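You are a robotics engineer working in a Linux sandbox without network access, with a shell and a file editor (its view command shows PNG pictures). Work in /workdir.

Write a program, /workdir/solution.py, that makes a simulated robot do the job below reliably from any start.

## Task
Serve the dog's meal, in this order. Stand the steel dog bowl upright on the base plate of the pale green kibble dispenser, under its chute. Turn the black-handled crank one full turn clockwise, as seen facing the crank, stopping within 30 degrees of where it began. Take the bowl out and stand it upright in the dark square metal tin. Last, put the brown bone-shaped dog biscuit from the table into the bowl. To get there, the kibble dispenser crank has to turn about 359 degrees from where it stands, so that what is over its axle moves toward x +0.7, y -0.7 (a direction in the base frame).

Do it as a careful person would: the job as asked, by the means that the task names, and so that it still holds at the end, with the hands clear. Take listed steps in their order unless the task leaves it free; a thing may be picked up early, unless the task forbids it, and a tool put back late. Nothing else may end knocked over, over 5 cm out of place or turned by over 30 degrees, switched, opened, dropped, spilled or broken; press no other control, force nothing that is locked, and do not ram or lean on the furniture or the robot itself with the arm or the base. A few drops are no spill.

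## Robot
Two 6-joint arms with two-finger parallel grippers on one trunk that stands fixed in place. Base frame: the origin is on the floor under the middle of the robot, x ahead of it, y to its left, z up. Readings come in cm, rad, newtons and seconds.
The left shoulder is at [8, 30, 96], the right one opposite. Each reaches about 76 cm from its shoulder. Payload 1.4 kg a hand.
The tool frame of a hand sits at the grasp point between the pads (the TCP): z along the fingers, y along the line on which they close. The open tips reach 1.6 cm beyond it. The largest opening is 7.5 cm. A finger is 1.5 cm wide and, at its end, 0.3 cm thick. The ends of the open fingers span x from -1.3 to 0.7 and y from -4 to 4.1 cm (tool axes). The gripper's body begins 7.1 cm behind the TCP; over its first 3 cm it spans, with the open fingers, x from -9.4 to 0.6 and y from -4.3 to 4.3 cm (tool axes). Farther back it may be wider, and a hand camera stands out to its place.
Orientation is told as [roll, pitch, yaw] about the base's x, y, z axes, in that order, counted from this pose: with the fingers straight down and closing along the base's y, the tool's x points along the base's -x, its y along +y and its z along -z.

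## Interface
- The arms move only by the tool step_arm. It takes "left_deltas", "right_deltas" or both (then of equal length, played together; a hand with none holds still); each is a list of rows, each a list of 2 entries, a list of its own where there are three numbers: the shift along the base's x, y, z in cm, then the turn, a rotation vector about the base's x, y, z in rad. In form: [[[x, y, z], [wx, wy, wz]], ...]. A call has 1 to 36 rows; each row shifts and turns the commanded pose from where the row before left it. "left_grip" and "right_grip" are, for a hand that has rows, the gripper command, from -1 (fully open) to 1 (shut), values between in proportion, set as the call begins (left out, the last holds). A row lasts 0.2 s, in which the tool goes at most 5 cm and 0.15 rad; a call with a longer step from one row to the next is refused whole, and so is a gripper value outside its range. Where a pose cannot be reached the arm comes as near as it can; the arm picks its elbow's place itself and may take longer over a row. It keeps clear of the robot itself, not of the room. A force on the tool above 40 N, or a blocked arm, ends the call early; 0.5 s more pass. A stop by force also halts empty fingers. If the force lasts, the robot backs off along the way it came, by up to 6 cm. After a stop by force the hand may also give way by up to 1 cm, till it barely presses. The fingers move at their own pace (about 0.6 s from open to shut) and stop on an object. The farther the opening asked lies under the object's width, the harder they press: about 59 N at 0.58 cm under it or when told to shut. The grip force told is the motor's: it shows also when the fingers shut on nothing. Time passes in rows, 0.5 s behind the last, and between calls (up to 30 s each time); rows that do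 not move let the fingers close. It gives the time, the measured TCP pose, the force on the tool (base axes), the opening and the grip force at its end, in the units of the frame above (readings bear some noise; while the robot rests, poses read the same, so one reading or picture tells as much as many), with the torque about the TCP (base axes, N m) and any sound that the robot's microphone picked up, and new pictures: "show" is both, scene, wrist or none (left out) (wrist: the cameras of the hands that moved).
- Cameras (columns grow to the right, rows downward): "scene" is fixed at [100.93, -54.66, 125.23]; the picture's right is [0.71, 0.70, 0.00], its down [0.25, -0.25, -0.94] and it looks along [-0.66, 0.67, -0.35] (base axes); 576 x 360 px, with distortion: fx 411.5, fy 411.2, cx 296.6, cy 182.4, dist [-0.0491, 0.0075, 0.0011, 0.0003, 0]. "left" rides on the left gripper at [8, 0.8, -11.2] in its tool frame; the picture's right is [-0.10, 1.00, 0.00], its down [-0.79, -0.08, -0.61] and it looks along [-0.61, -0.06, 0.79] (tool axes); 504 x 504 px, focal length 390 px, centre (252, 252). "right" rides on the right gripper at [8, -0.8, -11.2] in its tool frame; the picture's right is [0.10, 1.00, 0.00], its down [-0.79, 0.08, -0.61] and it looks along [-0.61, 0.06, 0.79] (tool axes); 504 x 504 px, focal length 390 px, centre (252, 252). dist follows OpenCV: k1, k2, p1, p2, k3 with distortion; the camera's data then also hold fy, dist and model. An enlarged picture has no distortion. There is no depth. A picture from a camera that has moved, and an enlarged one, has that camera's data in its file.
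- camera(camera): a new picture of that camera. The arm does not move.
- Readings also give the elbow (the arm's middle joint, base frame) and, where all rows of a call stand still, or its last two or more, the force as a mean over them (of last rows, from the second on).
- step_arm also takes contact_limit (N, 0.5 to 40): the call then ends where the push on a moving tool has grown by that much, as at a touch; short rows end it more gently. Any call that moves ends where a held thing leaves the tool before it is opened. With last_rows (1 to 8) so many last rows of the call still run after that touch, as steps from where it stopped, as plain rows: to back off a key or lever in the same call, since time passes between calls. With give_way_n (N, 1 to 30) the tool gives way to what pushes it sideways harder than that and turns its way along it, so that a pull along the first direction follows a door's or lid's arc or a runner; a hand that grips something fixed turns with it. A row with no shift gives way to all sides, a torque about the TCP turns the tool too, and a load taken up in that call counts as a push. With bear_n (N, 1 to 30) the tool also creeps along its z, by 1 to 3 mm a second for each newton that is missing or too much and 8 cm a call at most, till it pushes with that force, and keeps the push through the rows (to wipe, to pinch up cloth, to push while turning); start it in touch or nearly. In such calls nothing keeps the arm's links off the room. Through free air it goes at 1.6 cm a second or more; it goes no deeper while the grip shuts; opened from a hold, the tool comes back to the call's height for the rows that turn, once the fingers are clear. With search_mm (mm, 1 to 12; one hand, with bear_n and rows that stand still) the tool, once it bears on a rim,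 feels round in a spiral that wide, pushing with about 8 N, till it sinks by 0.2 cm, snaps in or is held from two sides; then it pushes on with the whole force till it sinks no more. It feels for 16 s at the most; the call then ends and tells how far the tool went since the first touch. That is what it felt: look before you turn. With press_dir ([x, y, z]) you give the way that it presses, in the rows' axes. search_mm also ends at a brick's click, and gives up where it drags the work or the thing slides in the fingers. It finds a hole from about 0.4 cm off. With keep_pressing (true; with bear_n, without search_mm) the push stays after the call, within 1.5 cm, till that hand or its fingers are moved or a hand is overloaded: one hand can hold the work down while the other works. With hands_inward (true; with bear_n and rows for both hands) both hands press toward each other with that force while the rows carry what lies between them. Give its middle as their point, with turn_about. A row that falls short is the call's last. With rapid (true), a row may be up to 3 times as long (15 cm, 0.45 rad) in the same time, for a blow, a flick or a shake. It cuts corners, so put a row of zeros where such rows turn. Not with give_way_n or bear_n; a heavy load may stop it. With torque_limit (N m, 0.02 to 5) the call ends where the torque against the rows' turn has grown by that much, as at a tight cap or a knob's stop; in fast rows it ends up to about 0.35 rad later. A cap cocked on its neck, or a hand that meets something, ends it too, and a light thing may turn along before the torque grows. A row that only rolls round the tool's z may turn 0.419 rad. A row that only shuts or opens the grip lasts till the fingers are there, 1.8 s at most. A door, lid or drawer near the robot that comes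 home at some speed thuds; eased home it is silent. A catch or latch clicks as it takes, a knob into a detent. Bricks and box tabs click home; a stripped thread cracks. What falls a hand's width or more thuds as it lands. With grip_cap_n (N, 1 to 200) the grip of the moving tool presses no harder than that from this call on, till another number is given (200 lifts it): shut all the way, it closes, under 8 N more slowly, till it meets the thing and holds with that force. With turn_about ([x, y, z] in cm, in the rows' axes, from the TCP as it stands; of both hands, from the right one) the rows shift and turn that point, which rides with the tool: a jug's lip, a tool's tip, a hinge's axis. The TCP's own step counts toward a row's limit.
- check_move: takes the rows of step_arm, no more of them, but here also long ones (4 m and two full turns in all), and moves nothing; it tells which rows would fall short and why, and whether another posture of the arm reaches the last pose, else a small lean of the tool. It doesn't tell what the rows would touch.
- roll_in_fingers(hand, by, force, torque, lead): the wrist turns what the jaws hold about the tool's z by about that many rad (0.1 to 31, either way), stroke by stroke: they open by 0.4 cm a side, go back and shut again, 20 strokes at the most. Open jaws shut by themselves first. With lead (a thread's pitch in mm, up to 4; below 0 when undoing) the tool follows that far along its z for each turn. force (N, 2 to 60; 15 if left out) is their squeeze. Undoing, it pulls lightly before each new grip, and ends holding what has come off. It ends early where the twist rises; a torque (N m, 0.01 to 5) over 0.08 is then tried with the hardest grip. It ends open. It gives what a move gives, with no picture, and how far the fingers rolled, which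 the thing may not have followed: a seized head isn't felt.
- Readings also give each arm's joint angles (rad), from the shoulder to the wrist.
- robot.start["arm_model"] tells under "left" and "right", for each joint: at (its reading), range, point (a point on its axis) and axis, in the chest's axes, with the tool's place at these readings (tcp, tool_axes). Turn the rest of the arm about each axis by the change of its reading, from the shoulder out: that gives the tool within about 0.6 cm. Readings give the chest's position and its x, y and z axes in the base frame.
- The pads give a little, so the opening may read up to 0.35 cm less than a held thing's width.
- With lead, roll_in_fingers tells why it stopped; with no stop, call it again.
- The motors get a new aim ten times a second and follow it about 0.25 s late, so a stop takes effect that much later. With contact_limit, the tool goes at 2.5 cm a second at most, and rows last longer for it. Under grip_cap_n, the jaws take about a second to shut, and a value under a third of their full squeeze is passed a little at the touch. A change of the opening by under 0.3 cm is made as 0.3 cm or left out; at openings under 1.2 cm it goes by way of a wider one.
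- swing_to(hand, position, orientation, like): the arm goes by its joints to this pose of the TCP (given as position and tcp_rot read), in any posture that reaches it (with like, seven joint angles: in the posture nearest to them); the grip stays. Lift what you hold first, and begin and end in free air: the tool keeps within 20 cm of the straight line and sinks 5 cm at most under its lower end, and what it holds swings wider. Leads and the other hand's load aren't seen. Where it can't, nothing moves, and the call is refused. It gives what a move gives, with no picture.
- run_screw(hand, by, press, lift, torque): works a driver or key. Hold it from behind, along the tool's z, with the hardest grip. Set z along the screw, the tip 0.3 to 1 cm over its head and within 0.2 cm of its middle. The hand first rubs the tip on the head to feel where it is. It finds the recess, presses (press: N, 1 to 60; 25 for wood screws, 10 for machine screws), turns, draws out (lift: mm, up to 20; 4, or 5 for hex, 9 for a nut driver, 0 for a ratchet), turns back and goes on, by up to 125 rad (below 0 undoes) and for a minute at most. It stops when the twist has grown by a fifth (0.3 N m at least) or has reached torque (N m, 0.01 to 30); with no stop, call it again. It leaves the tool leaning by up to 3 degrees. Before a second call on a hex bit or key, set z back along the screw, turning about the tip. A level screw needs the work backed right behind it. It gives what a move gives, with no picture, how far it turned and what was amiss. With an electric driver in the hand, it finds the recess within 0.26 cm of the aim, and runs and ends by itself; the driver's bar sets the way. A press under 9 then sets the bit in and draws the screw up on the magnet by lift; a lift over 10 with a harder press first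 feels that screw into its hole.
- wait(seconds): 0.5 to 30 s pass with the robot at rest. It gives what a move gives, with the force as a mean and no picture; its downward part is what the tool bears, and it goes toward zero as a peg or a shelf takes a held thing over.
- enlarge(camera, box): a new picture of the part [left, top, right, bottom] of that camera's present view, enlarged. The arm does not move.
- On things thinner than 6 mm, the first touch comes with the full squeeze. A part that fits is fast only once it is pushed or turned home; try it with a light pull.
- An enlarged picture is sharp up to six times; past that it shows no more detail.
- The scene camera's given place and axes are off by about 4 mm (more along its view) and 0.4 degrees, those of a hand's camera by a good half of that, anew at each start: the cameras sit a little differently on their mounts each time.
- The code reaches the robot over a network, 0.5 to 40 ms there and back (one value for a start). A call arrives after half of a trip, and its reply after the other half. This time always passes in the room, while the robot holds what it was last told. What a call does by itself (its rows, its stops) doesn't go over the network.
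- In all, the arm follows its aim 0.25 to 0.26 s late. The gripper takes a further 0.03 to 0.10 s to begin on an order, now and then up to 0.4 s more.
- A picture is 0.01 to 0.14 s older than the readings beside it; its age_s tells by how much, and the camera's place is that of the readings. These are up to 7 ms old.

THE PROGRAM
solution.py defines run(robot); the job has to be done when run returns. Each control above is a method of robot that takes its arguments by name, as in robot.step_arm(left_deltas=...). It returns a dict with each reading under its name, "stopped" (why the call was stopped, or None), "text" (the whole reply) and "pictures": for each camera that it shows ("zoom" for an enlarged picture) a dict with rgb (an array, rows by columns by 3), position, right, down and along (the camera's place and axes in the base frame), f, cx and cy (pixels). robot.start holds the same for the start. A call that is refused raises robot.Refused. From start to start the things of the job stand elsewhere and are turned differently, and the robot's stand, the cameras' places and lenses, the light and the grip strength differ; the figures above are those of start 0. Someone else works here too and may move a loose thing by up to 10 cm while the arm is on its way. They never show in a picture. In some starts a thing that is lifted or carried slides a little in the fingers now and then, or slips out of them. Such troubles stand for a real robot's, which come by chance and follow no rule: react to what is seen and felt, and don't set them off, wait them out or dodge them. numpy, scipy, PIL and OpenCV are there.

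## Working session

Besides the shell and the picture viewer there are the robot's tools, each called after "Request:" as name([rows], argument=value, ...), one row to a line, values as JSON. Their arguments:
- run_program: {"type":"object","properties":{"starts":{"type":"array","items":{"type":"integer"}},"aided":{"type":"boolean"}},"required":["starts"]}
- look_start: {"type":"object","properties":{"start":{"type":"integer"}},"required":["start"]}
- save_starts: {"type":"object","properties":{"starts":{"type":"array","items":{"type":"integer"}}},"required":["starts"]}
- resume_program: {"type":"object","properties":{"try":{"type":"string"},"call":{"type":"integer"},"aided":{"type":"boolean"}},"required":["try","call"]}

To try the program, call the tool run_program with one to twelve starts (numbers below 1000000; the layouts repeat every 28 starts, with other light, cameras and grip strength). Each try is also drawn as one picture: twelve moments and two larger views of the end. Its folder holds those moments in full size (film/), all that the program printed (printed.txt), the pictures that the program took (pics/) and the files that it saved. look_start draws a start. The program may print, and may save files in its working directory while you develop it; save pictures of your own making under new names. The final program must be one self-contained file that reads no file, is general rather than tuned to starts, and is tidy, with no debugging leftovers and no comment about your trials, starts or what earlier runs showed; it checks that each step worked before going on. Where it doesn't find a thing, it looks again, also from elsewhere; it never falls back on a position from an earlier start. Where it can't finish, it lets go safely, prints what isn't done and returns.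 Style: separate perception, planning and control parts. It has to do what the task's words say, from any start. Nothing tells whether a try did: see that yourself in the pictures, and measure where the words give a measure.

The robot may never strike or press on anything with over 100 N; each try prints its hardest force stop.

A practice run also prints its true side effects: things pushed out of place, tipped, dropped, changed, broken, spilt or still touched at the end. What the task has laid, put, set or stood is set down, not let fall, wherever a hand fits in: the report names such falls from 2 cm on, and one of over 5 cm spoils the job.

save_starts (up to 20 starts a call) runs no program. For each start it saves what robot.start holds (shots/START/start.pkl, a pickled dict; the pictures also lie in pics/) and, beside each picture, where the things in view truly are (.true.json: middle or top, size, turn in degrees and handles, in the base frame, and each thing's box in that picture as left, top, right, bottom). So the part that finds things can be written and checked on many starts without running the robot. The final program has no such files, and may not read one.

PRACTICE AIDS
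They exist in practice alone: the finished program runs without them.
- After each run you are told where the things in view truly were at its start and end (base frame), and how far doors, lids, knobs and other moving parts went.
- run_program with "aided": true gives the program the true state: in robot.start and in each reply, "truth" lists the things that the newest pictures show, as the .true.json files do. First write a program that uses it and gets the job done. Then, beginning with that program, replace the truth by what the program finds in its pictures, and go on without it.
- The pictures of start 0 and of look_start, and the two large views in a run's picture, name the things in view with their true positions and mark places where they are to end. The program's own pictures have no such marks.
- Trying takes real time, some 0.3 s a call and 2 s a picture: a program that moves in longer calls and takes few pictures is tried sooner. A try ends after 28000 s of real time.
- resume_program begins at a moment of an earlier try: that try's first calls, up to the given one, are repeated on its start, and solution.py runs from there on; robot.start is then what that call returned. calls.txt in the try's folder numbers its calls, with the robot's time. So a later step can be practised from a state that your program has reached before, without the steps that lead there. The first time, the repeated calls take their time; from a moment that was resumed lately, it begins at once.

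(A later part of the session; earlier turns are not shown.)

```bash
cd /workdir && wc -l src/*.py && cat src/p1_geometry.py
```

```text
  303 src/p1_geometry.py
  277 src/p2_perception.py
  302 src/p2b_world.py
  276 src/p3_planning.py
  155 src/p4_control.py
  328 src/p5_job.py
 1641 total
"""Serve the dog's meal: bowl under the chute, one turn of the crank, bowl into the tin, biscuit into the bowl.

Parts: geometry and models, perception, planning, control, and the job itself.
Lengths are in cm and angles in rad. A pose is a 4 x 4 matrix in the base frame; most helpers take stacks of them.
"""
import copy
import itertools
from collections import namedtuple

import cv2
import numpy as np
from scipy.spatial.distance import cdist
from scipy.spatial.transform import Rotation

# ======================================================================================================================
# Geometry and models
# ======================================================================================================================

X, Y, Z = 0, 1, 2
SIDES = ("left", "right")
deg = np.radians


def other_side(side):
    return SIDES[1 - SIDES.index(side)]


def unit(v):
    return v / np.maximum(np.linalg.norm(v, axis=-1, keepdims=True), 1e-9)


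def wrap(angle, period=2 * np.pi):
    return (angle + period / 2) % period - period / 2


def shift(x=0.0, y=0.0, z=0.0):
    offset = np.stack(np.broadcast_arrays(x, y, z), -1)
    pose = np.tile(np.eye(4), offset.shape[:-1] + (1, 1))
    pose[..., :3, 3] = offset
    return pose


def turn(axis, angle):
    i, j = (axis + 1) % 3, (axis + 2) % 3
    pose = np.tile(np.eye(4), np.shape(angle) + (1, 1))
    pose[..., i, i] = pose[..., j, j] = np.cos(angle)
    pose[..., j, i], pose[..., i, j] = np.sin(angle), -np.sin(angle)
    return pose


def make_pose(axes, position):
    """The pose at a position whose rotation is nearest to the given matrix."""
    u, _, vt = np.linalg.svd(axes)
    pose = shift(*position)
    pose[:3, :3] = u @ vt
    return pose


def nudged(pose, step):
    """The pose shifted by step[:3] and turned about its own origin by the rotation vector step[3:], in base axes."""
    step = np.asarray(step, float)
    rotation = Rotation.from_rotvec(step[..., 3:].reshape(-1, 3)).as_matrix().reshape(step.shape[:-1] + (3, 3))
    out = shift(*np.moveaxis(place(pose) + step[..., :3], -1, 0))
    out[..., :3, :3] = rotation @ pose[..., :3, :3]
    return out


def difference(a, b):
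    """The step for which nudged(a, step) is b."""
    return np.r_[b[:3, 3] - a[:3, 3], Rotation.from_matrix(b[:3, :3] @ a[:3, :3].T).as_rotvec()]


def apply(pose, points):
    return np.asarray(points, float) @ np.swapaxes(pose[..., :3, :3], -1, -2) + pose[..., None, :3, 3]


def inverse(pose):
    return np.linalg.inv(pose)


def place(pose):
    return pose[..., :3, 3]


def heading(pose):
    return np.arctan2(pose[..., 1, 0], pose[..., 0, 0])


def tilt(pose):
    return np.arccos(np.clip(pose[..., 2, 2], -1, 1))


def apart(a, b):
    """The distance between two poses, seen from above."""
    return np.linalg.norm(place(a)[..., :2] - place(b)[..., :2], axis=-1)


def combinations(*values):
    """Every combination of the given values, as one flat array for each argument."""
    return [grid.ravel() for grid in np.meshgrid(*values, indexing="ij")]


def circle(radius, z, middle=(0.0, 0.0), corners=20):
    angle = np.linspace(0, 2 * np.pi, corners, endpoint=False)
    return np.c_[middle[0] + radius * np.cos(angle), middle[1] + radius * np.sin(angle), np.full(corners, float(z))]


def rectangle(half_x, half_y, z, middle=(0.0, 0.0), rounding=0.0):
    points = []
    for quarter, (sx, sy) in enumerate([(1, 1), (-1, 1), (-1, -1), (1, -1)]):
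        for angle in np.linspace(0, np.pi / 2, 4 if rounding else 1) + quarter * np.pi / 2:
            points.append((middle[0] + sx * (half_x - rounding) + rounding * np.cos(angle),
                           middle[1] + sy * (half_y - rounding) + rounding * np.sin(angle), z))
    return np.array(points, float)


def edge_samples(starts, ends, inside, spacing=0.6):
    """Points along line pieces, each as three rows: the point, a point just further on, and a point on the inner side."""
    counts = np.maximum(1, np.round(np.linalg.norm(ends - starts, axis=1) / spacing)).astype(int)
    piece = np.repeat(np.arange(len(starts)), counts)
    share = (np.arange(counts.sum()) - (np.cumsum(counts) - counts)[piece] + 0.5) / counts[piece]
    along = (ends - starts)[piece]
    points = starts[piece] + along * share[:, None]
    return np.stack([points, points + 0.05 * unit(along), np.broadcast_to(inside, points.shape)], 1)


class Solid:
    """A convex solid between a bottom and a top polygon with equally many corners."""

    def __init__(self, bottom, top):
        self.bottom, self.top = bottom, top
        self.middle = (bottom.mean(0) + top.mean(0)) / 2
        up = np.cross(bottom[1] - bottom[0], bottom[2] - bottom[1])
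        normals = np.vstack([np.cross(np.roll(bottom, -1, 0) - bottom, top - bottom), up, up])
        on_face = np.vstack([bottom, bottom[0], top[0]])
        self.normals = unit(normals * np.sign(((on_face - self.middle) * normals).sum(1))[:, None])
        self.offsets = (self.normals * on_face).sum(1)

    def moved(self, pose):
        return Solid(apply(pose, self.bottom), apply(pose, self.top))

    def distance(self, points):
        return (points @ self.normals.T - self.offsets).max(-1)

    def hides(self, eye, points):
        """Whether the solid lies between the eye (or each of a stack of eyes) and each point."""
        sight = points - eye[..., None, :]
        slope = sight @ self.normals.T
        share = (self.offsets - eye @ self.normals.T)[..., None, :] / np.where(np.abs(slope) < 1e-9, 1e-9, slope)
        enters, leaves = np.where(slope < 0, share, -np.inf).max(-1), np.where(slope >= 0, share, np.inf).min(-1)
        return (enters < leaves) & (enters > 0) & (enters < 1 - 0.5 / np.linalg.norm(sight, axis=-1))

    def outline(self, eye):
        faces = self.normals @ eye > self.offsets
        sides = faces[:-2]
        low, high, upright = sides != faces[-2], sides != faces[-1], sides != np.roll(sides, 1)
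        starts = np.vstack([self.bottom[low], self.top[high], self.bottom[upright]])
        ends = np.vstack([np.roll(self.bottom, -1, 0)[low], np.roll(self.top, -1, 0)[high], self.top[upright]])
        return edge_samples(starts, ends, self.middle)

    def rim(self):
        return edge_samples(self.top, np.roll(self.top, -1, 0), self.top.mean(0))


def block(half_x, half_y, low, high, middle=(0.0, 0.0), rounding=0.0):
    return Solid(rectangle(half_x, half_y, low, middle, rounding), rectangle(half_x, half_y, high, middle, rounding))


def cone(low_radius, high_radius, low, high, middle=(0.0, 0.0), corners=20):
    return Solid(circle(low_radius, low, middle, corners), circle(high_radius, high, middle, corners))


# Every thing has its origin in the middle of its foot, z up.
TABLE_HEIGHT = 75.0
CRUISE_FLOOR = TABLE_HEIGHT + 3.0  # free moves keep their margin above this, for low things not yet seen
ROOM_HALF_WIDTH = 56.0  # the arms stay this near the middle line, clear of chairs and the worktop
SHELF = block(13.0, 43.5, 79.0, 85.5, (2.5, 0.0))  # the beam that carries the robot's arms

BOWL_RADIUS, BOWL_FOOT_RADIUS, BOWL_HEIGHT = 7.5, 6.2, 5.45
BOWL, NEAR_BOWL = (cone(BOWL_FOOT_RADIUS, BOWL_RADIUS, 0, BOWL_HEIGHT, corners=count) for count in (64, 128))
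BOWL_FLOOR = cone(6.03, 6.03, 0, 0.12, corners=48)
BOWL_WALLS = [Solid(rectangle(0.1, 1.7, 0, (BOWL_FOOT_RADIUS, 0)), rectangle(0.1, 2.0, BOWL_HEIGHT, (BOWL_RADIUS, 0)))
              .moved(turn(Z, k * np.pi / 6)) for k in range(12)]

TIN_HALF, TIN_HEIGHT, TIN_FLOOR = 10.0, 3.9, 0.4
TIN = block(TIN_HALF, TIN_HALF, 0, TIN_HEIGHT, rounding=1.5)
TIN_WALLS = [block(TIN_HALF, 0.2, 0, TIN_HEIGHT, (0, TIN_HALF - 0.2)).moved(turn(Z, k * np.pi / 2)) for k in range(4)]

BISCUIT_HEIGHT = 1.1
BISCUIT = block(2.8, 1.3, 0, BISCUIT_HEIGHT)  # x along the bone

# The dispenser's y axis runs from the crank to the column; x points to the right of someone who faces the crank.
PLATE_HEIGHT = 1.2
PLATE = block(11.87, 11.87, 0.15, 1.0)
DISPENSER = [PLATE, block(3.36, 3.16, 1.0, 25.7, (0, 8.45)), cone(4.4, 4.4, 18.9, 26.4, (0, 1.95)),
             cone(1.8, 1.8, 16.6, 19.4, corners=12)]  # plate, column, housing, chute
HOPPER = [cone(3.3, 7.5, 26.4, 33.0, (0, 1.95), 12), cone(7.5, 7.5, 33.0, 47.0, (0, 1.95), 12)]
UNSEEN_DISPENSER = block(30.0, 60.0, TABLE_HEIGHT, TABLE_HEIGHT + 47.0, (68.0, 0.0))  # where it may be until it is found
CRANK_RADIUS, CRANK_AXLE = 4.0, shift(0, -3.5, 23.2)
HANDLE_LENGTH, HANDLE_RADIUS = 4.7, 1.2
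HANDLE = cone(HANDLE_RADIUS, HANDLE_RADIUS, 2.2, HANDLE_LENGTH - 0.15, corners=16).moved(turn(X, np.pi / 2))
CRANK = [block(3.3, 1.2, -0.5, 2.3, (2, 0)).moved(turn(X, np.pi / 2)),
         cone(1.3, 1.3, 0, HANDLE_LENGTH, (CRANK_RADIUS, 0), 8).moved(turn(X, np.pi / 2))]  # round the axle, at three o'clock

# A place for the bowl: on which thing and where, how far to give way to the fingers, and how near is near enough.
Seat = namedtuple("Seat", "thing offset inset tolerance")
UNDER_CHUTE = Seat("dispenser", shift(0, -3.2, PLATE_HEIGHT), 0.0, 1.5)
IN_TIN = Seat("tin", shift(z=TIN_FLOOR), 0.8, 4.0)


def handle_root(angle):
    """Where the handle leaves the crank, in the dispenser's frame; the angle runs clockwise from three o'clock."""
    return CRANK_AXLE @ shift(CRANK_RADIUS * np.cos(angle), 0, -CRANK_RADIUS * np.sin(angle))


STRAIGHT_DOWN = turn(Y, np.pi)
HOME_REACH, HOME_HEIGHT = 40.0, 86.0
FULL_OPENING = 7.5
FINGERTIP = 1.6


def finger_solids(opening):
    """Hulls of both fingers in the tool frame."""
    return [Solid(rectangle(5.05, 1.75, -7.1, (-4.35, sign * (opening / 2 + 1.75))),
                  rectangle(1.0, 0.15, FINGERTIP, (-0.3, sign * (opening / 2 + 0.15)))) for sign in (-1, 1)]


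def hand_balls(opening, camera):
    """Rows of (x, y, z, radius) in the tool frame that fill the fingers, the gripper's body and the camera."""
    balls = [(x, y, -8.6, 1.7) for x in (-8, -4.4, -1) for y in (-3, 0, 3)]
    balls += [(-4.4, 0, -12, 3.1), (-4.4, 0, -16.6, 3.1), (3, 0, -12, 0.8), (*(camera + (0.6, 0, -0.8)), 1.9)]
    for x, z, radius in [(0.2, 1.2, 0.4), (-0.8, 1.2, 0.4), (0.1, -0.6, 0.55), (-2, -0.6, 0.5), (-0.3, -2.6, 0.9),
                         (-3.2, -2.6, 0.7), (-0.9, -5.2, 1.5), (-4.5, -5.2, 1.1), (-8, -6.4, 1.0)]:
        balls += [(x, sign * (opening / 2 + radius), z, radius) for sign in (-1, 1)]
    return np.array(balls, float)


class Kinematics:
    """Closed-form kinematics of one arm. Joints: swing, shoulder, elbow, wrist pitch, wrist yaw, roll."""

    def __init__(self, start, side):
        model = start["arm_model"][side]
        chest = make_pose(np.transpose(start["chest axes"]), start["chest position"])
        moving = [i for i, axis in enumerate(model["axis"]) if np.any(axis)]
        point = apply(chest, np.array(model["point"])[moving])
        axis = unit(np.array(model["axis"])[moving]) @ chest[:3, :3].T
        tool = chest @ make_pose(np.transpose(model["tool_axes"]), model["tcp"])
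        self.base, self.mounting = np.r_[point[0, :2], point[1, 2]], np.eye(4)
        self.shoulder = np.linalg.norm(point[1] - self.base)
        self.upper_arm, self.forearm = np.linalg.norm(point[2] - point[1]), np.linalg.norm(point[3] - point[2])
        self.wrist_link = np.linalg.norm(np.cross(point[4] - point[3], axis[4]))
        wrist = point[4] + axis[4] * ((point[5] - point[4]) @ axis[4])
        self.wrist_in_tool = apply(inverse(tool), [wrist])[0]
        mirror = np.sign(axis[0, 2])
        travel = (np.array(model["range"])[moving] - np.array(model["at"])[moving, None])
        self.home = self.joints(shift(HOME_REACH, self.base[1], HOME_HEIGHT) @ STRAIGHT_DOWN)
        self.limits = np.sort(self.joints(tool)[:, None] + travel * np.array([[mirror], [1], [1], [1], [mirror], [mirror]]))

    def corrected(self, mounting, offsets):
        """The same arm with its base moved by the mounting and its joints' stops by the offsets."""
        arm = copy.copy(self)
        arm.mounting, arm.limits = mounting, self.limits + offsets[:, None]
        return arm

    def frames(self, joints):
        """Frames at the elbow, the wrist's pitch joint, its yaw joint, and the tool."""
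        swing, shoulder, bend, pitch, yaw, roll = np.moveaxis(joints, -1, 0)
        elbow = self.mounting @ shift(*self.base) @ turn(Z, swing) @ shift(self.shoulder) @ turn(Y, shoulder) \
            @ shift(z=self.upper_arm)
        pitch_joint = elbow @ turn(Y, bend) @ shift(z=self.forearm)
        yaw_joint = pitch_joint @ turn(Y, pitch) @ shift(z=self.wrist_link)
        return elbow, pitch_joint, yaw_joint, yaw_joint @ turn(X, yaw) @ turn(Z, roll) @ shift(*-self.wrist_in_tool)

    def tool(self, joints):
        return self.frames(joints)[-1]

    def joints(self, tool):
        """Joint angles for a tool pose; out of reach, the elbow comes out straight."""
        tool = inverse(self.mounting) @ tool
        wrist = apply(tool, [self.wrist_in_tool])[..., 0, :] - self.base
        swing = np.arctan2(wrist[..., 1], wrist[..., 0])
        local = turn(Z, -swing) @ tool
        lean = np.arctan2(local[..., 0, 2], local[..., 2, 2]) % (2 * np.pi)
        out = np.hypot(wrist[..., 0], wrist[..., 1]) - self.shoulder - self.wrist_link * np.sin(lean)
        up = wrist[..., 2] - self.wrist_link * np.cos(lean)
        a, b = self.upper_arm, self.forearm
        bend = np.arccos(np.clip((out ** 2 + up ** 2 - a ** 2 - b ** 2) / (2 * a * b), -1, 1))
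        shoulder = np.arctan2(out, up) - np.arctan2(b * np.sin(bend), a + b * np.cos(bend))
        yaw, roll = -np.arcsin(np.clip(local[..., 1, 2], -1, 1)), np.arctan2(local[..., 1, 0], local[..., 1, 1])
        return np.stack([swing, shoulder, bend, lean - shoulder - bend, yaw, roll], -1)

    def leeway(self, joints):
        """The least angle left to a joint's stop or to a nearly straight elbow."""
        to_stops = np.minimum(joints - self.limits[:, 0], self.limits[:, 1] - joints).min(-1)
        return np.minimum(to_stops, joints[..., 2] - 0.25)

    def balls(self, joints, hand):
        """Middles and radii of balls that fill the arm from the elbow on, with the given balls of its hand."""
        elbow, pitch_joint, yaw_joint, tool = self.frames(joints)
        links = [place(elbow) + share * (place(pitch_joint) - place(elbow)) for share in (0, 0.25, 0.5, 0.75, 1)]
        middles = np.concatenate([np.stack(links, -2), apply(yaw_joint, [(-6.5, 0, 0)]), apply(tool, hand[:, :3])], -2)
        return middles, np.r_[6.5, 6.0, 5.0, 4.2, 4.5, 4.2, hand[:, 3]]
```

```bash
cd /workdir && cat src/p2_perception.py
```

```text
# ======================================================================================================================
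# Perception
# ======================================================================================================================

WORK_AREA = ((12.0, 92.0), (-45.0, 52.0))  # x and y bounds of the part of the table that is searched


def sample(image, pixels):
    """Image values at an array of (column, row) places; zero outside the image."""
    where = np.clip(pixels, -10, 10000).astype(np.float32)
    return cv2.remap(image, where.reshape(len(where), -1, 2), None, cv2.INTER_LINEAR).reshape(where.shape[:-1])


def camera_pose(picture):
    return make_pose(np.transpose([picture["right"], picture["down"], picture["along"]]), picture["position"])


class Lens:
    """A pinhole camera's picture geometry, with a mask of the pixels that the robot itself leaves free."""

    def __init__(self, picture):
        self.focal, self.centre = picture["f"], np.array([picture["cx"], picture["cy"]]) - 0.5
        self.free = np.zeros(picture["rgb"].shape[:2], np.float32)
        self.free[2:-2, 2:-2] = 1

    def project(self, camera, points):
        local = apply(inverse(camera), points)
        return np.where(local[..., 2:] > 1, local[..., :2] / np.maximum(local[..., 2:], 1) * self.focal + self.centre, -999)

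    def cover_hand(self, mount, opening):
        for finger in finger_solids(opening) + [block(5, 6, -9, -6.7, (-4.4, 0))]:
            corners = self.project(mount, np.vstack([finger.bottom, finger.top]))
            hull = cv2.convexHull(corners.astype(np.int32))
            cv2.fillConvexPoly(self.free, hull, 0)
            cv2.polylines(self.free, [hull], True, 0, 10)

    def cover_balls(self, camera, middles, radii):
        depths = apply(inverse(camera), middles)[:, 2]
        for pixel, radius, depth in zip(self.project(camera, middles), radii, depths):
            if depth > 8:
                cv2.circle(self.free, (int(pixel[0]), int(pixel[1])), int(self.focal * (radius + 1) / depth), 0, -1)


class View(Lens):
    """One picture. Its redness (a log colour ratio, so blind to shade) tells wood from steel, green paint and the tin."""
    ROUGHNESS = 0.09

    def __init__(self, picture, source):
        super().__init__(picture)
        self.source, self.read_pose = source, camera_pose(picture)
        self.rgb = np.ascontiguousarray(picture["rgb"])
        if "dist" in picture:
            given = np.array([[self.focal, 0, picture["cx"]], [0, picture["fy"], picture["cy"]], [0, 0, 1]])
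            square = np.array([[self.focal, 0, picture["cx"]], [0, self.focal, picture["cy"]], [0, 0, 1]])
            self.rgb = cv2.undistort(self.rgb, given, np.array(picture["dist"], float), None, square)
        log = np.log(cv2.GaussianBlur(self.rgb.astype(np.float32), (0, 0), 0.7) + 8)
        self.redness = log[..., 0] - 0.7 * log[..., 1] - 0.3 * log[..., 2]
        self.brightness = log.mean(2)

    def edges(self, camera, samples, reach):
        """For each contour sample the best edge within reach grains across it: place, normal, strength, is it in view.

        A grain is a pixel, or close up the size of the models' own roughness; the normals are scaled to measure grains.
        """
        pixel, further, inner = np.moveaxis(self.project(camera, samples), 1, 0)
        grain = np.maximum(1, self.ROUGHNESS * self.focal / np.linalg.norm(samples[:, 0] - place(camera), axis=1))[:, None]
        along = unit(further - pixel) * grain
        normal = np.c_[along[:, 1], -along[:, 0]]
        normal *= np.sign(((pixel - inner) * normal).sum(1))[:, None]
        offsets = np.arange(-reach - 2.0, reach + 3)
        line = pixel[:, None] + offsets[:, None] * normal[:, None]
        free = sample(self.free, line) > 0.99
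        steps = []
        for image in (self.redness, self.brightness):
            profile = np.mean([sample(image, line + k * along[:, None]) for k in (-1.5, 0, 1.5)], 0)
            steps.append(profile[:, 2:] - profile[:, :-2])
        strength = edge_strength(*steps) * (free[:, 2:] & free[:, :-2])
        best = 1 + np.argmax(strength[:, 1:-1] * np.exp(-0.5 * (offsets[2:-2] / reach) ** 2), 1)
        rows = np.arange(len(samples))
        before, peak, after = (strength[rows, best + k] for k in (-1, 0, 1))
        fraction = np.clip(0.5 * (before - after) / np.minimum(before - 2 * peak + after, -1e-6), -0.5, 0.5)
        in_view = free[:, reach + 2]
        clean = in_view & (peak >= before) & (peak >= after) & free[rows, best - 1] & free[rows, best + 3]
        return pixel + (offsets[best + 1] + fraction)[:, None] * normal, normal / grain ** 2, peak * clean, in_view

    def from_above(self, camera, height, cell):
        """Redness, brightness and free mask on a level plane over the work area, and the plane's grid of points."""
        xs, ys = (np.arange(low, high, cell) for low, high in WORK_AREA)
        grid = np.stack([*np.meshgrid(xs, ys), np.full((len(ys), len(xs)), height)], -1)
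        pixels = self.project(camera, grid)
        return sample(self.redness, pixels), sample(self.brightness, pixels), sample(self.free, pixels) > 0.99, grid


def edge_strength(redness_step, brightness_step):
    """How much a step outward looks like a thing's border: mostly by getting redder, else by any change of brightness."""
    return np.maximum(redness_step - 0.02, 0) / 0.06 + np.abs(brightness_step) / 0.4


def peaks(score, count, spacing):
    """Row and column of the highest local maxima."""
    score, found = score.copy(), []
    for _ in range(count):
        row, column = np.unravel_index(np.argmax(score), score.shape)
        found.append((row, column))
        score[max(0, row - spacing):row + spacing + 1, max(0, column - spacing):column + spacing + 1] = -np.inf
    return found


def search_rim(view, camera, solid, foot_height, headings, slack, count=2):
    """Standing poses at which the solid's top edge fits the picture best, to within slack."""
    cell, rim = 0.25, solid.rim()[::2]
    redness, brightness, free, grid = view.from_above(camera, foot_height + solid.top[0, 2], cell)
    free = cv2.erode(free.astype(np.uint8), np.ones((7, 7), np.uint8))
    slopes = [[cv2.Sobel(cv2.GaussianBlur(image, (0, 0), 0.8), -1, *order) * 0.35 for order in ((1, 0), (0, 1))]
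              for image in (redness, brightness)]
    window = cv2.getStructuringElement(cv2.MORPH_ELLIPSE, (2 * int(slack / cell) + 1,) * 2)
    margin, responses = 36, []
    for angle in np.arange(16) * np.pi / 8:
        across = edge_strength(*(dx * np.cos(angle) + dy * np.sin(angle) for dx, dy in slopes))
        along = edge_strength(*(np.abs(dy * np.cos(angle) - dx * np.sin(angle)) for dx, dy in slopes))
        response = (np.tanh(np.maximum(across - along, 0) / 1.5) * free).astype(np.float32)
        responses.append(np.pad(cv2.GaussianBlur(cv2.dilate(response, window), (0, 0), 1.0)[::2, ::2], margin))
    rows, columns = grid[::2, ::2].shape[:2]
    scores = np.zeros((len(headings), rows, columns), np.float32)
    for score, angle in zip(scores, headings):
        for point, further, _ in apply(turn(Z, angle), rim):
            outward = np.arctan2(point[0] - further[0], further[1] - point[1])
            column, row = np.round(point[:2] / (2 * cell)).astype(int) + margin
            score += responses[int(np.round(outward * 8 / np.pi)) % 16][row:row + rows, column:column + columns]
    return [shift(*grid[2 * row, 2 * column, :2], foot_height) @ turn(Z, headings[np.argmax(scores[:, row, column])])
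            for row, column in peaks(scores.max(0), count, 8)]


def bone_template(angle, cell):
    """Masks of a bone lying at an angle and of the ground round it, each summing to one."""
    span = np.arange(-4.2, 4.21, cell)
    x, y = np.meshgrid(span, span)
    length, width = np.abs(x * np.cos(angle) + y * np.sin(angle)), np.abs(y * np.cos(angle) - x * np.sin(angle))
    outside = np.minimum(np.hypot(length - 2.05, width - 0.55) - 0.75, np.maximum(length - 2.05, width - 0.65))
    masks = [outside < 0, (outside > 0.35) & (outside < 1.2)]
    return [(mask / mask.sum()).astype(np.float32) for mask in masks]


def search_bone(view, camera, foot_height, allowed):
    """The pose at which a biscuit fits the picture best among the allowed points, and how well, from 0 to 1."""
    cell, half = 0.15, 38
    redness, _, free, grid = view.from_above(camera, foot_height + 0.6 * BISCUIT_HEIGHT, cell)
    woody = (free & (redness > 0.17)).astype(np.float32)
    usual = np.median(redness[woody > 0]) if woody.sum() > 5000 else 0.3
    nearby = [cv2.blur(image, (81, 81)) for image in (woody * np.minimum(redness, usual + 0.1), woody)]
    excess = woody * np.clip(redness - (nearby[0] + 0.1 * usual) / (nearby[1] + 0.1), -0.05, 0.25)
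    blobs = cv2.blur(excess, (17, 17)) - cv2.blur(excess, (61, 61))
    excess, free = np.pad(excess, half), np.pad(free, half).astype(np.float32)
    best = (None, 0.0)
    for row, column in peaks(blobs, 12, 20):
        if not allowed(grid[row, column][None])[0]:
            continue
        crop, seen = (image[row:row + 2 * half + 1, column:column + 2 * half + 1] for image in (excess, free))
        for angle in deg(np.arange(0, 180, 6)):
            masks = bone_template(angle, cell)
            means, squares, shown = ([cv2.matchTemplate(image, mask, cv2.TM_CCORR) for mask in masks]
                                     for image in (crop, crop ** 2, seen))
            spread = np.maximum(sum(squares) - means[0] ** 2 - means[1] ** 2, 0) / 2
            step = (means[0] - means[1]) / 2
            score = step / np.sqrt(step ** 2 + spread + 0.02 ** 2) * (shown[0] > 0.95) * (shown[1] > 0.6)
            offset = (np.array(peaks(score, 1, 0)[0][::-1]) - len(score) // 2) * cell
            if score.max() > best[1]:
                best = (shift(*(grid[row, column, :2] + offset), foot_height) @ turn(Z, angle), float(score.max()))
    return best


class Fit:
    """A model fitted to a picture's edges by robust least squares, from a first guess and a Gaussian prior.

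    scene(x) gives the camera's and the model's pose; contour(camera, pose) the samples to look for, in the model's frame.
    """

    def __init__(self, view, scene, contour, guess, mean, covariance, reaches):
        self.x, self.covariance, self.seen, self.matched = guess.copy(), covariance, 0, 0
        information = np.linalg.inv(covariance)
        for reach in reaches:
            camera, pose = scene(self.x)
            samples = contour(camera, pose)
            if len(samples) < 10:
                self.matched = 0
                break
            found, normal, strength, in_view = view.edges(camera, apply(pose, samples), reach)
            use = strength > 0.4
            points, found, normal, weight = samples[use, 0], found[use], normal[use], np.tanh(strength[use] / 2)

            def misfit(x):
                camera, pose = scene(x)
                return ((view.project(camera, apply(pose, points)) - found) * normal).sum(-1)

            scale = max(1.0, reach / 3)
            error = misfit(self.x)
            jacobian = (misfit(self.x + 1e-5 * np.eye(len(guess))) - error).T / 1e-5
            step = np.zeros(len(guess))
            for _ in range(6):
                weighted = jacobian.T * weight / (scale ** 2 + (error + jacobian @ step) ** 2) / 3
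                self.covariance = np.linalg.inv(information + weighted @ jacobian)
                step = self.covariance @ (information @ (mean - self.x) - weighted @ error)
            self.x += step
            self.seen, self.matched = in_view.sum(), (np.abs(misfit(self.x)) < 1.3).sum()
        self.camera, self.pose = scene(self.x)
        self.surprise = (self.x - mean) @ information @ (self.x - mean)

    def holds(self, least, share=0.65):
        return self.matched >= max(least, share * self.seen) and self.surprise < 45


class Calibration:
    """What is believed about the errors of the arms and the scene camera, and about the dispenser that reveals them.

    Each arm has steady joint offsets, which leave the tool's place nearly true in its home pose; a small error of its
    mounting, counted from that place; and some play at the tool that is forgotten as the tool moves on.
    """
    SLOTS = {"left": slice(0, 18), "right": slice(18, 36), "scene": slice(36, 42), "dispenser": slice(42, 45)}
    JOINT_SPREAD = deg([0.6, 1.0, 0.8, 3.0, 2.0, 3.0])
    MOUNTING_SPREAD = np.r_[0.25, 0.25, 0.25, deg([0.45, 0.8, 0.1])]
    PLAY_SPREAD = np.r_[[0.18] * 3, [deg(0.3)] * 3]
    SCENE_SPREAD = np.r_[[0.7] * 3, [deg(0.5)] * 3]

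    def __init__(self, kinematics):
        self.kinematics, self.last_seen_from = kinematics, {}
        arm = np.r_[self.JOINT_SPREAD, self.MOUNTING_SPREAD, self.PLAY_SPREAD]
        self.covariance = np.diag(np.r_[arm, arm, self.SCENE_SPREAD, 30, 30, 2] ** 2)
        self.x = np.zeros(len(self.covariance))

    def mounting(self, side, errors):
        arm = self.kinematics[side]
        displaced = place(arm.tool(arm.home + errors[..., :6]))
        return nudged(shift(*place(arm.tool(arm.home))), errors[..., 6:12]) @ shift(*np.moveaxis(-displaced, -1, 0))

    def true_tool(self, side, read, x=None):
        errors, arm = (self.x if x is None else x)[..., self.SLOTS[side]], self.kinematics[side]
        return nudged(self.mounting(side, errors) @ arm.tool(arm.joints(read) + errors[..., :6]), errors[..., 12:])

    def read_joints(self, side, tool):
        """The joint angles that the motors read when the tool truly has this pose."""
        errors = self.x[self.SLOTS[side]]
        return self.kinematics[side].joints(inverse(self.mounting(side, errors)) @ nudged(tool, -errors[12:])) - errors[:6]

    def true_arm(self, side):
        """The arm's kinematics with the errors put in."""
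        errors = self.x[self.SLOTS[side]]
        return self.kinematics[side].corrected(self.mounting(side, errors), errors[:6])

    def dispenser(self, x=None):
        px, py, angle = np.moveaxis((self.x if x is None else x)[..., self.SLOTS["dispenser"]], -1, 0)
        return shift(px, py, TABLE_HEIGHT) @ turn(Z, angle)

    def doubt(self, side):
        """How far off the arm's wrist angle may still be."""
        pitch = self.SLOTS[side].start + np.arange(1, 4)
        return np.sqrt(self.covariance[np.ix_(pitch, pitch)].sum())

    def forget_play(self, side, read):
        moved = difference(self.last_seen_from.get(side, read), read)
        kept = np.exp(-(np.linalg.norm(moved[:3]) + 20 * np.linalg.norm(moved[3:]) + 1) / 20)
        play = self.SLOTS[side].start + np.arange(12, 18)
        self.x[play] *= kept
        self.covariance[play] *= kept
        self.covariance[:, play] *= kept
        self.covariance[play, play] += (1 - kept ** 2) * self.PLAY_SPREAD ** 2
        self.last_seen_from[side] = read

    def loosen_dispenser(self, distance):
        """Allow for the dispenser having moved by about that much."""
        slot = self.SLOTS["dispenser"]
        self.covariance[slot, slot] += np.diag([distance, distance, distance / 15]) ** 2

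    def take(self, fit):
        size = len(self.x)
        self.x, self.covariance = fit.x[:size].copy(), fit.covariance[:size, :size].copy()
```

```bash
cd /workdir && cat src/p2b_world.py
```

```text
def finger_contour():
    """The edges of the fully open fingers that the hand's camera sees against the room, in the tool frame."""
    outer = np.array([(0.66, 4.08, 0.96), (0.66, 4.6, -1.29), (0.66, 5.63, -3.79)])
    inner = np.array([(-0.74, 3.75, 0.91), (-2.59, 3.75, -1.14), (-4.04, 3.75, -2.94)])
    return np.concatenate([edge_samples(line[:-1] * flip, line[1:] * flip, np.array([-0.3, 4, -2]) * flip, 0.3)
                           for flip in ((1, 1, 1), (1, -1, 1)) for line in (outer, inner)])


def bowl_contour(eye):
    """The bowl's rim, and as much of its floor's edge as shows over the rim, in the bowl's frame."""
    floor = BOWL_FLOOR.rim()
    at_rim = floor[:, 0] + (eye - floor[:, 0]) * BOWL_HEIGHT / max(eye[Z], BOWL_HEIGHT)
    return np.concatenate([BOWL.rim(), floor[np.hypot(at_rim[:, X], at_rim[:, Y]) < BOWL_RADIUS - 0.5]])


def held_bowl_contour(eye):
    """The same, finer and with the bowl's outline, for an eye that is close to it and may be level with its rim."""
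    rim, outline = NEAR_BOWL.rim(), NEAR_BOWL.outline(eye)
    far = rim[:, 0, :2] @ eye[:2] < BOWL_RADIUS ** 2
    parts = [rim[~far], outline[outline[:, 0, Z] < BOWL_HEIGHT - 0.1]]
    if eye[Z] > BOWL_HEIGHT + 0.4:
        parts += [rim[far][::2], bowl_contour(eye)[len(BOWL.top):]]
    return np.concatenate(parts)


def tin_contour(eye):
    return TIN.rim()


class World:
    """What is known of the things on the table, and how pictures bring that up to date."""
    STANDING = np.array([20, 20, 0.05, deg(0.2), deg(0.2), 1.0])  # spread of a pose round its first guess
    UNMOVED = np.array([0.4, 0.4, 0.1, deg(0.5), deg(0.5), 0.01])
    LEANING = np.array([20, 20, 1.0, deg(8), deg(8), 0.001])
    HELD = np.array([1.2, 0.2, 1.2, deg(4), deg(7), deg(4)])  # in the tool frame

    def __init__(self, start):
        self.kinematics = {side: Kinematics(start, side) for side in SIDES}
        self.calibration = Calibration(self.kinematics)
        self.given_mount = {side: inverse(read_tool(start, side)) @ camera_pose(start["pictures"][side]) for side in SIDES}
        self.mount, self.mount_shifts = dict(self.given_mount), {side: [] for side in SIDES}
        self.lens = {side: Lens(start["pictures"][side]) for side in SIDES}
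        for side in SIDES:
            self.lens[side].cover_hand(self.mount[side], FULL_OPENING)
        self.dispenser_found, self.crank_angle = False, 0.0
        self.tin = self.bowl = self.biscuit = None

    @property
    def dispenser(self):
        return self.calibration.dispenser() if self.dispenser_found else None

    crank = dispenser

    def hand(self, side, opening):
        return hand_balls(opening, place(self.mount[side]))

    def arm_balls(self, side, readings):
        arm = self.calibration.true_arm(side)
        joints = arm.joints(self.calibration.true_tool(side, read_tool(readings, side)))
        return arm.balls(joints, self.hand(side, readings[side + "_width"]))

    def solids(self, *names):
        """The solids of those of the named things whose place is known."""
        axle = self.dispenser @ CRANK_AXLE @ turn(Y, self.crank_angle) if self.dispenser_found else None
        parts = {"dispenser": (self.dispenser, DISPENSER + HOPPER), "crank": (axle, CRANK),
                 "tin": (self.tin, TIN_WALLS), "bowl": (self.bowl, [BOWL]), "biscuit": (self.biscuit, [BISCUIT]),
                 "bowl walls": (self.bowl, BOWL_WALLS)}
        return [solid.moved(parts[name][0]) for name in names if parts[name][0] is not None for solid in parts[name][1]]

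    def marks(self, name):
        """Points that a picture should show for the thing to be fitted."""
        points = {"dispenser": np.vstack([PLATE.rim()[::4, 0], DISPENSER[2].rim()[::2, 0]]), "tin": TIN.rim()[::4, 0],
                  "bowl": BOWL.rim()[::3, 0], "biscuit": np.vstack([circle(4.0, BISCUIT_HEIGHT, corners=10), BISCUIT.top])}
        points["crank"] = np.vstack([points["dispenser"][::2], place(handle_root(np.arange(0, 6.2, 0.2)) @ shift(y=-4))])
        return apply(getattr(self, name), points[name])

    def forget(self, name):
        if name in ("dispenser", "crank"):
            self.dispenser_found = False
            self.calibration.loosen_dispenser(30)
        else:
            setattr(self, name, None)

    def support_height(self, point):
        """The height of what a thing would stand on there: the plate, the tin's floor or the table."""
        for pose, half, height in ((self.dispenser, 12, PLATE_HEIGHT), (self.tin, TIN_HALF, TIN_FLOOR)):
            if pose is not None and np.abs(apply(inverse(pose), [point])[0, :2]).max() < half:
                return TABLE_HEIGHT + height
        return TABLE_HEIGHT

    def seat(self, seat):
        return shift(*place(getattr(self, seat.thing) @ seat.offset))

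    def bowl_stands_on(self, seat):
        return apart(self.bowl, self.seat(seat)) < seat.tolerance and tilt(self.bowl) < deg(3)

    # ---- cameras

    def view(self, picture, source, readings):
        """The picture with the robot masked out. A hand's picture also shows how the camera sits to the fingers."""
        view = View(picture, source)
        if source in SIDES:
            opening = readings[source + "_width"]
            if opening > FULL_OPENING - 0.1 and len(self.mount_shifts[source]) < 7:
                self.measure_mount(view)
            view.cover_hand(self.mount[source], opening)
            self.calibration.forget_play(source, self.read_of(view))
        for side in SIDES:
            if side != source:
                view.cover_balls(self.camera(view), *self.arm_balls(side, readings))
        return view

    def measure_mount(self, view):
        side, contour = view.source, finger_contour()
        fit = Fit(view, lambda x: (shift(*x.T) @ self.given_mount[side], np.eye(4)), lambda *_: contour,
                  np.zeros(3), np.zeros(3), np.eye(3) * 0.5 ** 2, (5, 3, 2, 2))
        if fit.holds(30, 0.6):
            self.mount_shifts[side].append(fit.x)
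            self.mount[side] = shift(*np.median(self.mount_shifts[side], 0)) @ self.given_mount[side]

    def camera(self, view, x=None):
        """Where the camera truly was."""
        if view.source == "scene":
            return nudged(view.read_pose, (self.calibration.x if x is None else x)[..., Calibration.SLOTS["scene"]])
        return self.calibration.true_tool(view.source, self.read_of(view), x) @ self.mount[view.source]

    def read_of(self, view):
        """The tool's pose as it was read when its camera took the picture."""
        return view.read_pose @ inverse(self.given_mount[view.source])

    def slack(self, view):
        """How far out of shape a thing may seem in this view."""
        return 0.5 if view.source == "scene" else float(np.clip(45 * self.calibration.doubt(view.source), 0.3, 1.5))

    def reaches(self, view, pose, slack):
        """Shrinking search distances in grains, from what the slack comes to at that pose."""
        widest = 1.5 * slack / max(view.ROUGHNESS, np.linalg.norm(place(pose) - place(self.camera(view))) / view.focal)
        return np.geomspace(np.clip(widest, 6, 40), 3, 6).astype(int).tolist() + [3]

    # ---- the things

    def find_dispenser(self, view, hidden_by=("bowl",), track=False):
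        """Fit the dispenser, near where it is believed to be or anywhere; this also calibrates the camera's arm."""
        belief, others = self.calibration, self.solids(*hidden_by)
        guesses = [self.dispenser] if self.dispenser_found else []
        if not track:
            for plate in search_rim(view, self.camera(view), PLATE, TABLE_HEIGHT, deg(np.arange(0, 90, 3)), self.slack(view)):
                turns = [wrap(heading(self.dispenser) - heading(plate)) / (np.pi / 2)] if self.dispenser_found else range(4)
                guesses += [plate @ turn(Z, np.round(k) * np.pi / 2) for k in turns]

        def contour(camera, pose):
            eye, parts = apply(inverse(pose), [place(camera)])[0], []
            for solid in DISPENSER:
                part = solid.outline(eye)
                parts.append(part[~hidden(eye, part[:, 0], [s for s in DISPENSER + HOPPER if s is not solid])])
            samples = np.concatenate(parts)
            return samples[~hidden(place(camera), apply(pose, samples[:, 0]), others)]

        fits = []
        for guess in guesses:
            x, slot = belief.x.copy(), belief.SLOTS["dispenser"]
            x[slot] = *place(guess)[:2], belief.x[slot][2] + wrap(heading(guess) - belief.x[slot][2])
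            fits.append(Fit(view, lambda x: (self.camera(view, x), belief.dispenser(x)), contour, x,
                            belief.x if self.dispenser_found else x, belief.covariance,
                            self.reaches(view, guess, self.slack(view) + 0.5)))
        fits = [fit for fit in fits if fit.holds(50 if self.dispenser_found else 110, 0.55)]
        if fits:
            belief.take(max(fits, key=lambda fit: fit.matched))
            belief.loosen_dispenser(0.5 if view.source == "scene" else 0.05)
            self.dispenser_found = True
        return bool(fits)

    def find_crank(self, view):
        """Read the crank's angle from where its black handle shows; whole turns are kept as they were."""
        camera, angles, scores = self.camera(view), deg(np.arange(0, 360, 1.5)), []
        for pose in self.dispenser @ handle_root(angles):
            outline = HANDLE.outline(apply(inverse(pose), [place(camera)])[0])[:, 0]
            inner, outer = (view.project(camera, apply(pose, HANDLE.middle + size * (outline - HANDLE.middle)))
                            for size in (0.6, 1.3))
            free = sample(view.free, inner) * sample(view.free, outer)
            darker = np.tanh((sample(view.brightness, outer) - sample(view.brightness, inner)) / 0.6)
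            scores.append((darker * free).sum() / max(free.sum(), 0.7 * len(free)))
        scores = np.array(scores)
        if scores.max() < 0.55:
            return False
        best = np.angle(np.exp(1j * angles[scores > 0.9 * scores.max()]).sum())
        self.crank_angle += wrap(best - self.crank_angle)
        return True

    def fit_thing(self, view, own_contour, guess, spread, hidden_by, slack):
        """Fit a loose thing's pose, and the calibration with it."""
        belief, others = self.calibration, self.solids(*hidden_by)
        mean = np.r_[belief.x, np.zeros(6)]
        covariance = np.diag(np.r_[belief.x * 0, spread ** 2])
        covariance[:-6, :-6] = belief.covariance

        def contour(camera, pose):
            samples = own_contour(place(inverse(pose) @ camera))
            return samples[~hidden(place(camera), apply(pose, samples[:, 0]), others)]

        return Fit(view, lambda x: (self.camera(view, x), nudged(guess, x[..., -6:])), contour,
                   mean, mean, covariance, self.reaches(view, guess, slack))

    def find_tin(self, view, hidden_by=("dispenser", "bowl"), least=60):
        guesses = search_rim(view, self.camera(view), TIN, TABLE_HEIGHT, deg(np.arange(0, 90, 3)), self.slack(view), 3)
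        fits = [self.fit_thing(view, tin_contour, guess, self.STANDING, hidden_by, self.slack(view) + 0.3)
                for guess in guesses + ([] if self.tin is None else [self.tin])]
        fits = [fit for fit in fits if fit.holds(least) and self.free_of_dispenser(fit.pose, 16)
                and self.share(view, fit, block(8, 8, 0, TIN_HEIGHT), (view.redness < 0.14) & (view.brightness < 5)) > 0.7
                and self.share(view, fit, block(11.5, 11.5, 0, TIN_HEIGHT), view.redness > 0.14) > 0.5]
        if fits:
            self.tin = max(fits, key=lambda fit: fit.matched).pose
        return bool(fits)

    def free_of_dispenser(self, pose, half):
        return self.dispenser is None or np.abs(place(inverse(self.dispenser) @ pose)[:2]).max() > half

    @staticmethod
    def share(view, fit, solid, mask):
        """The share of the solid's top edge, placed as in the fit, that lies on the mask."""
        pixels = view.project(fit.camera, apply(fit.pose, solid.rim()[:, 0]))
        free = sample(view.free, pixels)
        return (sample(mask.astype(np.float32), pixels) * free).sum() / max(free.sum(), 10)

    def find_bowl(self, view):
        """Fit the bowl standing on the table, the plate or the tin; near its last place it may also lean on an edge."""
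        guesses = search_rim(view, self.camera(view), BOWL, TABLE_HEIGHT + TIN_FLOOR, [0.0], self.slack(view) + 0.2, 3)
        guesses += [] if self.bowl is None else [self.bowl]
        guesses = [shift(*place(guess)[:2], self.support_height(place(guess))) for guess in guesses]

        def near(pose, distance):
            return self.bowl is not None and apart(pose, self.bowl) < distance

        def fitted(guess, spread):
            return self.fit_thing(view, bowl_contour, guess, spread, ["dispenser"], self.slack(view) + 0.4)

        fits = [fitted(guess, self.STANDING) for guess in guesses]
        fits = [fit for fit in fits if fit.holds(32) or near(fit.pose, 3) and fit.holds(26, 0.5)]
        most = max([fit.matched for fit in fits], default=0)
        leaning = [fitted(guess, self.LEANING) for guess in guesses if near(guess, 12)]
        fits += [fit for fit in leaning if fit.holds(max(40, 1.2 * most)) and tilt(fit.pose) > deg(3)]
        if fits:
            self.take_bowl(max(fits, key=lambda fit: fit.matched))
        return bool(fits)

    def confirm_bowl(self, view):
        """Whether the bowl is still where it was, from as little as a short piece of its rim."""
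        fit = self.fit_thing(view, bowl_contour, self.bowl, self.UNMOVED, ["dispenser"], 0.7)
        if fit.holds(12, 0.55):
            self.take_bowl(fit)
        return fit.holds(12, 0.55)

    def take_bowl(self, fit):
        self.calibration.take(fit)
        self.bowl = fit.pose

    def find_held_bowl(self, view, taken, last):
        """The tool's pose in the frame of the bowl that it holds, from how it took it and how it last had it."""
        def scene(x):
            return self.mount[view.source], nudged(np.eye(4), x) @ inverse(taken)

        def fitted(guess):
            return Fit(view, scene, lambda camera, pose: held_bowl_contour(place(inverse(pose) @ camera)),
                       guess, np.zeros(6), np.diag(self.HELD ** 2), (9, 7, 5, 4, 3, 3))

        fits = [fitted(difference(np.eye(4), inverse(last) @ taken))]
        if not fits[0].holds(45, 0.8):
            fits += [fitted(np.r_[-slide * taken[Z, :3], 0, swing, 0])
                     for slide, swing in zip(*combinations([-0.4, 0.3, 1.0, 1.7, 2.4], deg([-14, -7, 0, 7, 14])))]
        best = max(fits, key=lambda fit: fit.matched - 0.5 * (fit.seen - fit.matched) - 0.5 * fit.surprise)
        self._best = best
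        return inverse(best.pose) if best.holds(20, 0.55) else last

    def find_biscuit(self, view):
        """Look for the biscuit wherever the bowl and the dispenser leave room for it."""
        camera, others = self.camera(view), self.solids("dispenser", "bowl", "tin")
        others = [solid for solid in others if solid.top[0, 2] > TABLE_HEIGHT + 2]

        def allowed(points):
            return ~hidden(place(camera), points, others)

        pose, score = search_bone(view, camera, TABLE_HEIGHT, allowed)
        if score < (0.73 if view.source == "scene" else 0.78):
            return False
        height = self.support_height(place(pose))
        self.biscuit = pose if height == TABLE_HEIGHT else search_bone(view, camera, height, allowed)[0]
        return True


def hidden(eye, points, solids):
    covered = np.zeros(eye.shape[:-1] + points.shape[-2:-1], bool)
    for solid in solids:
        covered |= solid.hides(eye, points)
    return covered


def read_tool(readings, side):
    pose = shift(*readings[side + "_position"])
    pose[:3, :3] = Rotation.from_euler("xyz", readings[side + "_tcp_rot"]).as_matrix() @ np.diag([-1.0, 1.0, -1.0])
    return pose
```

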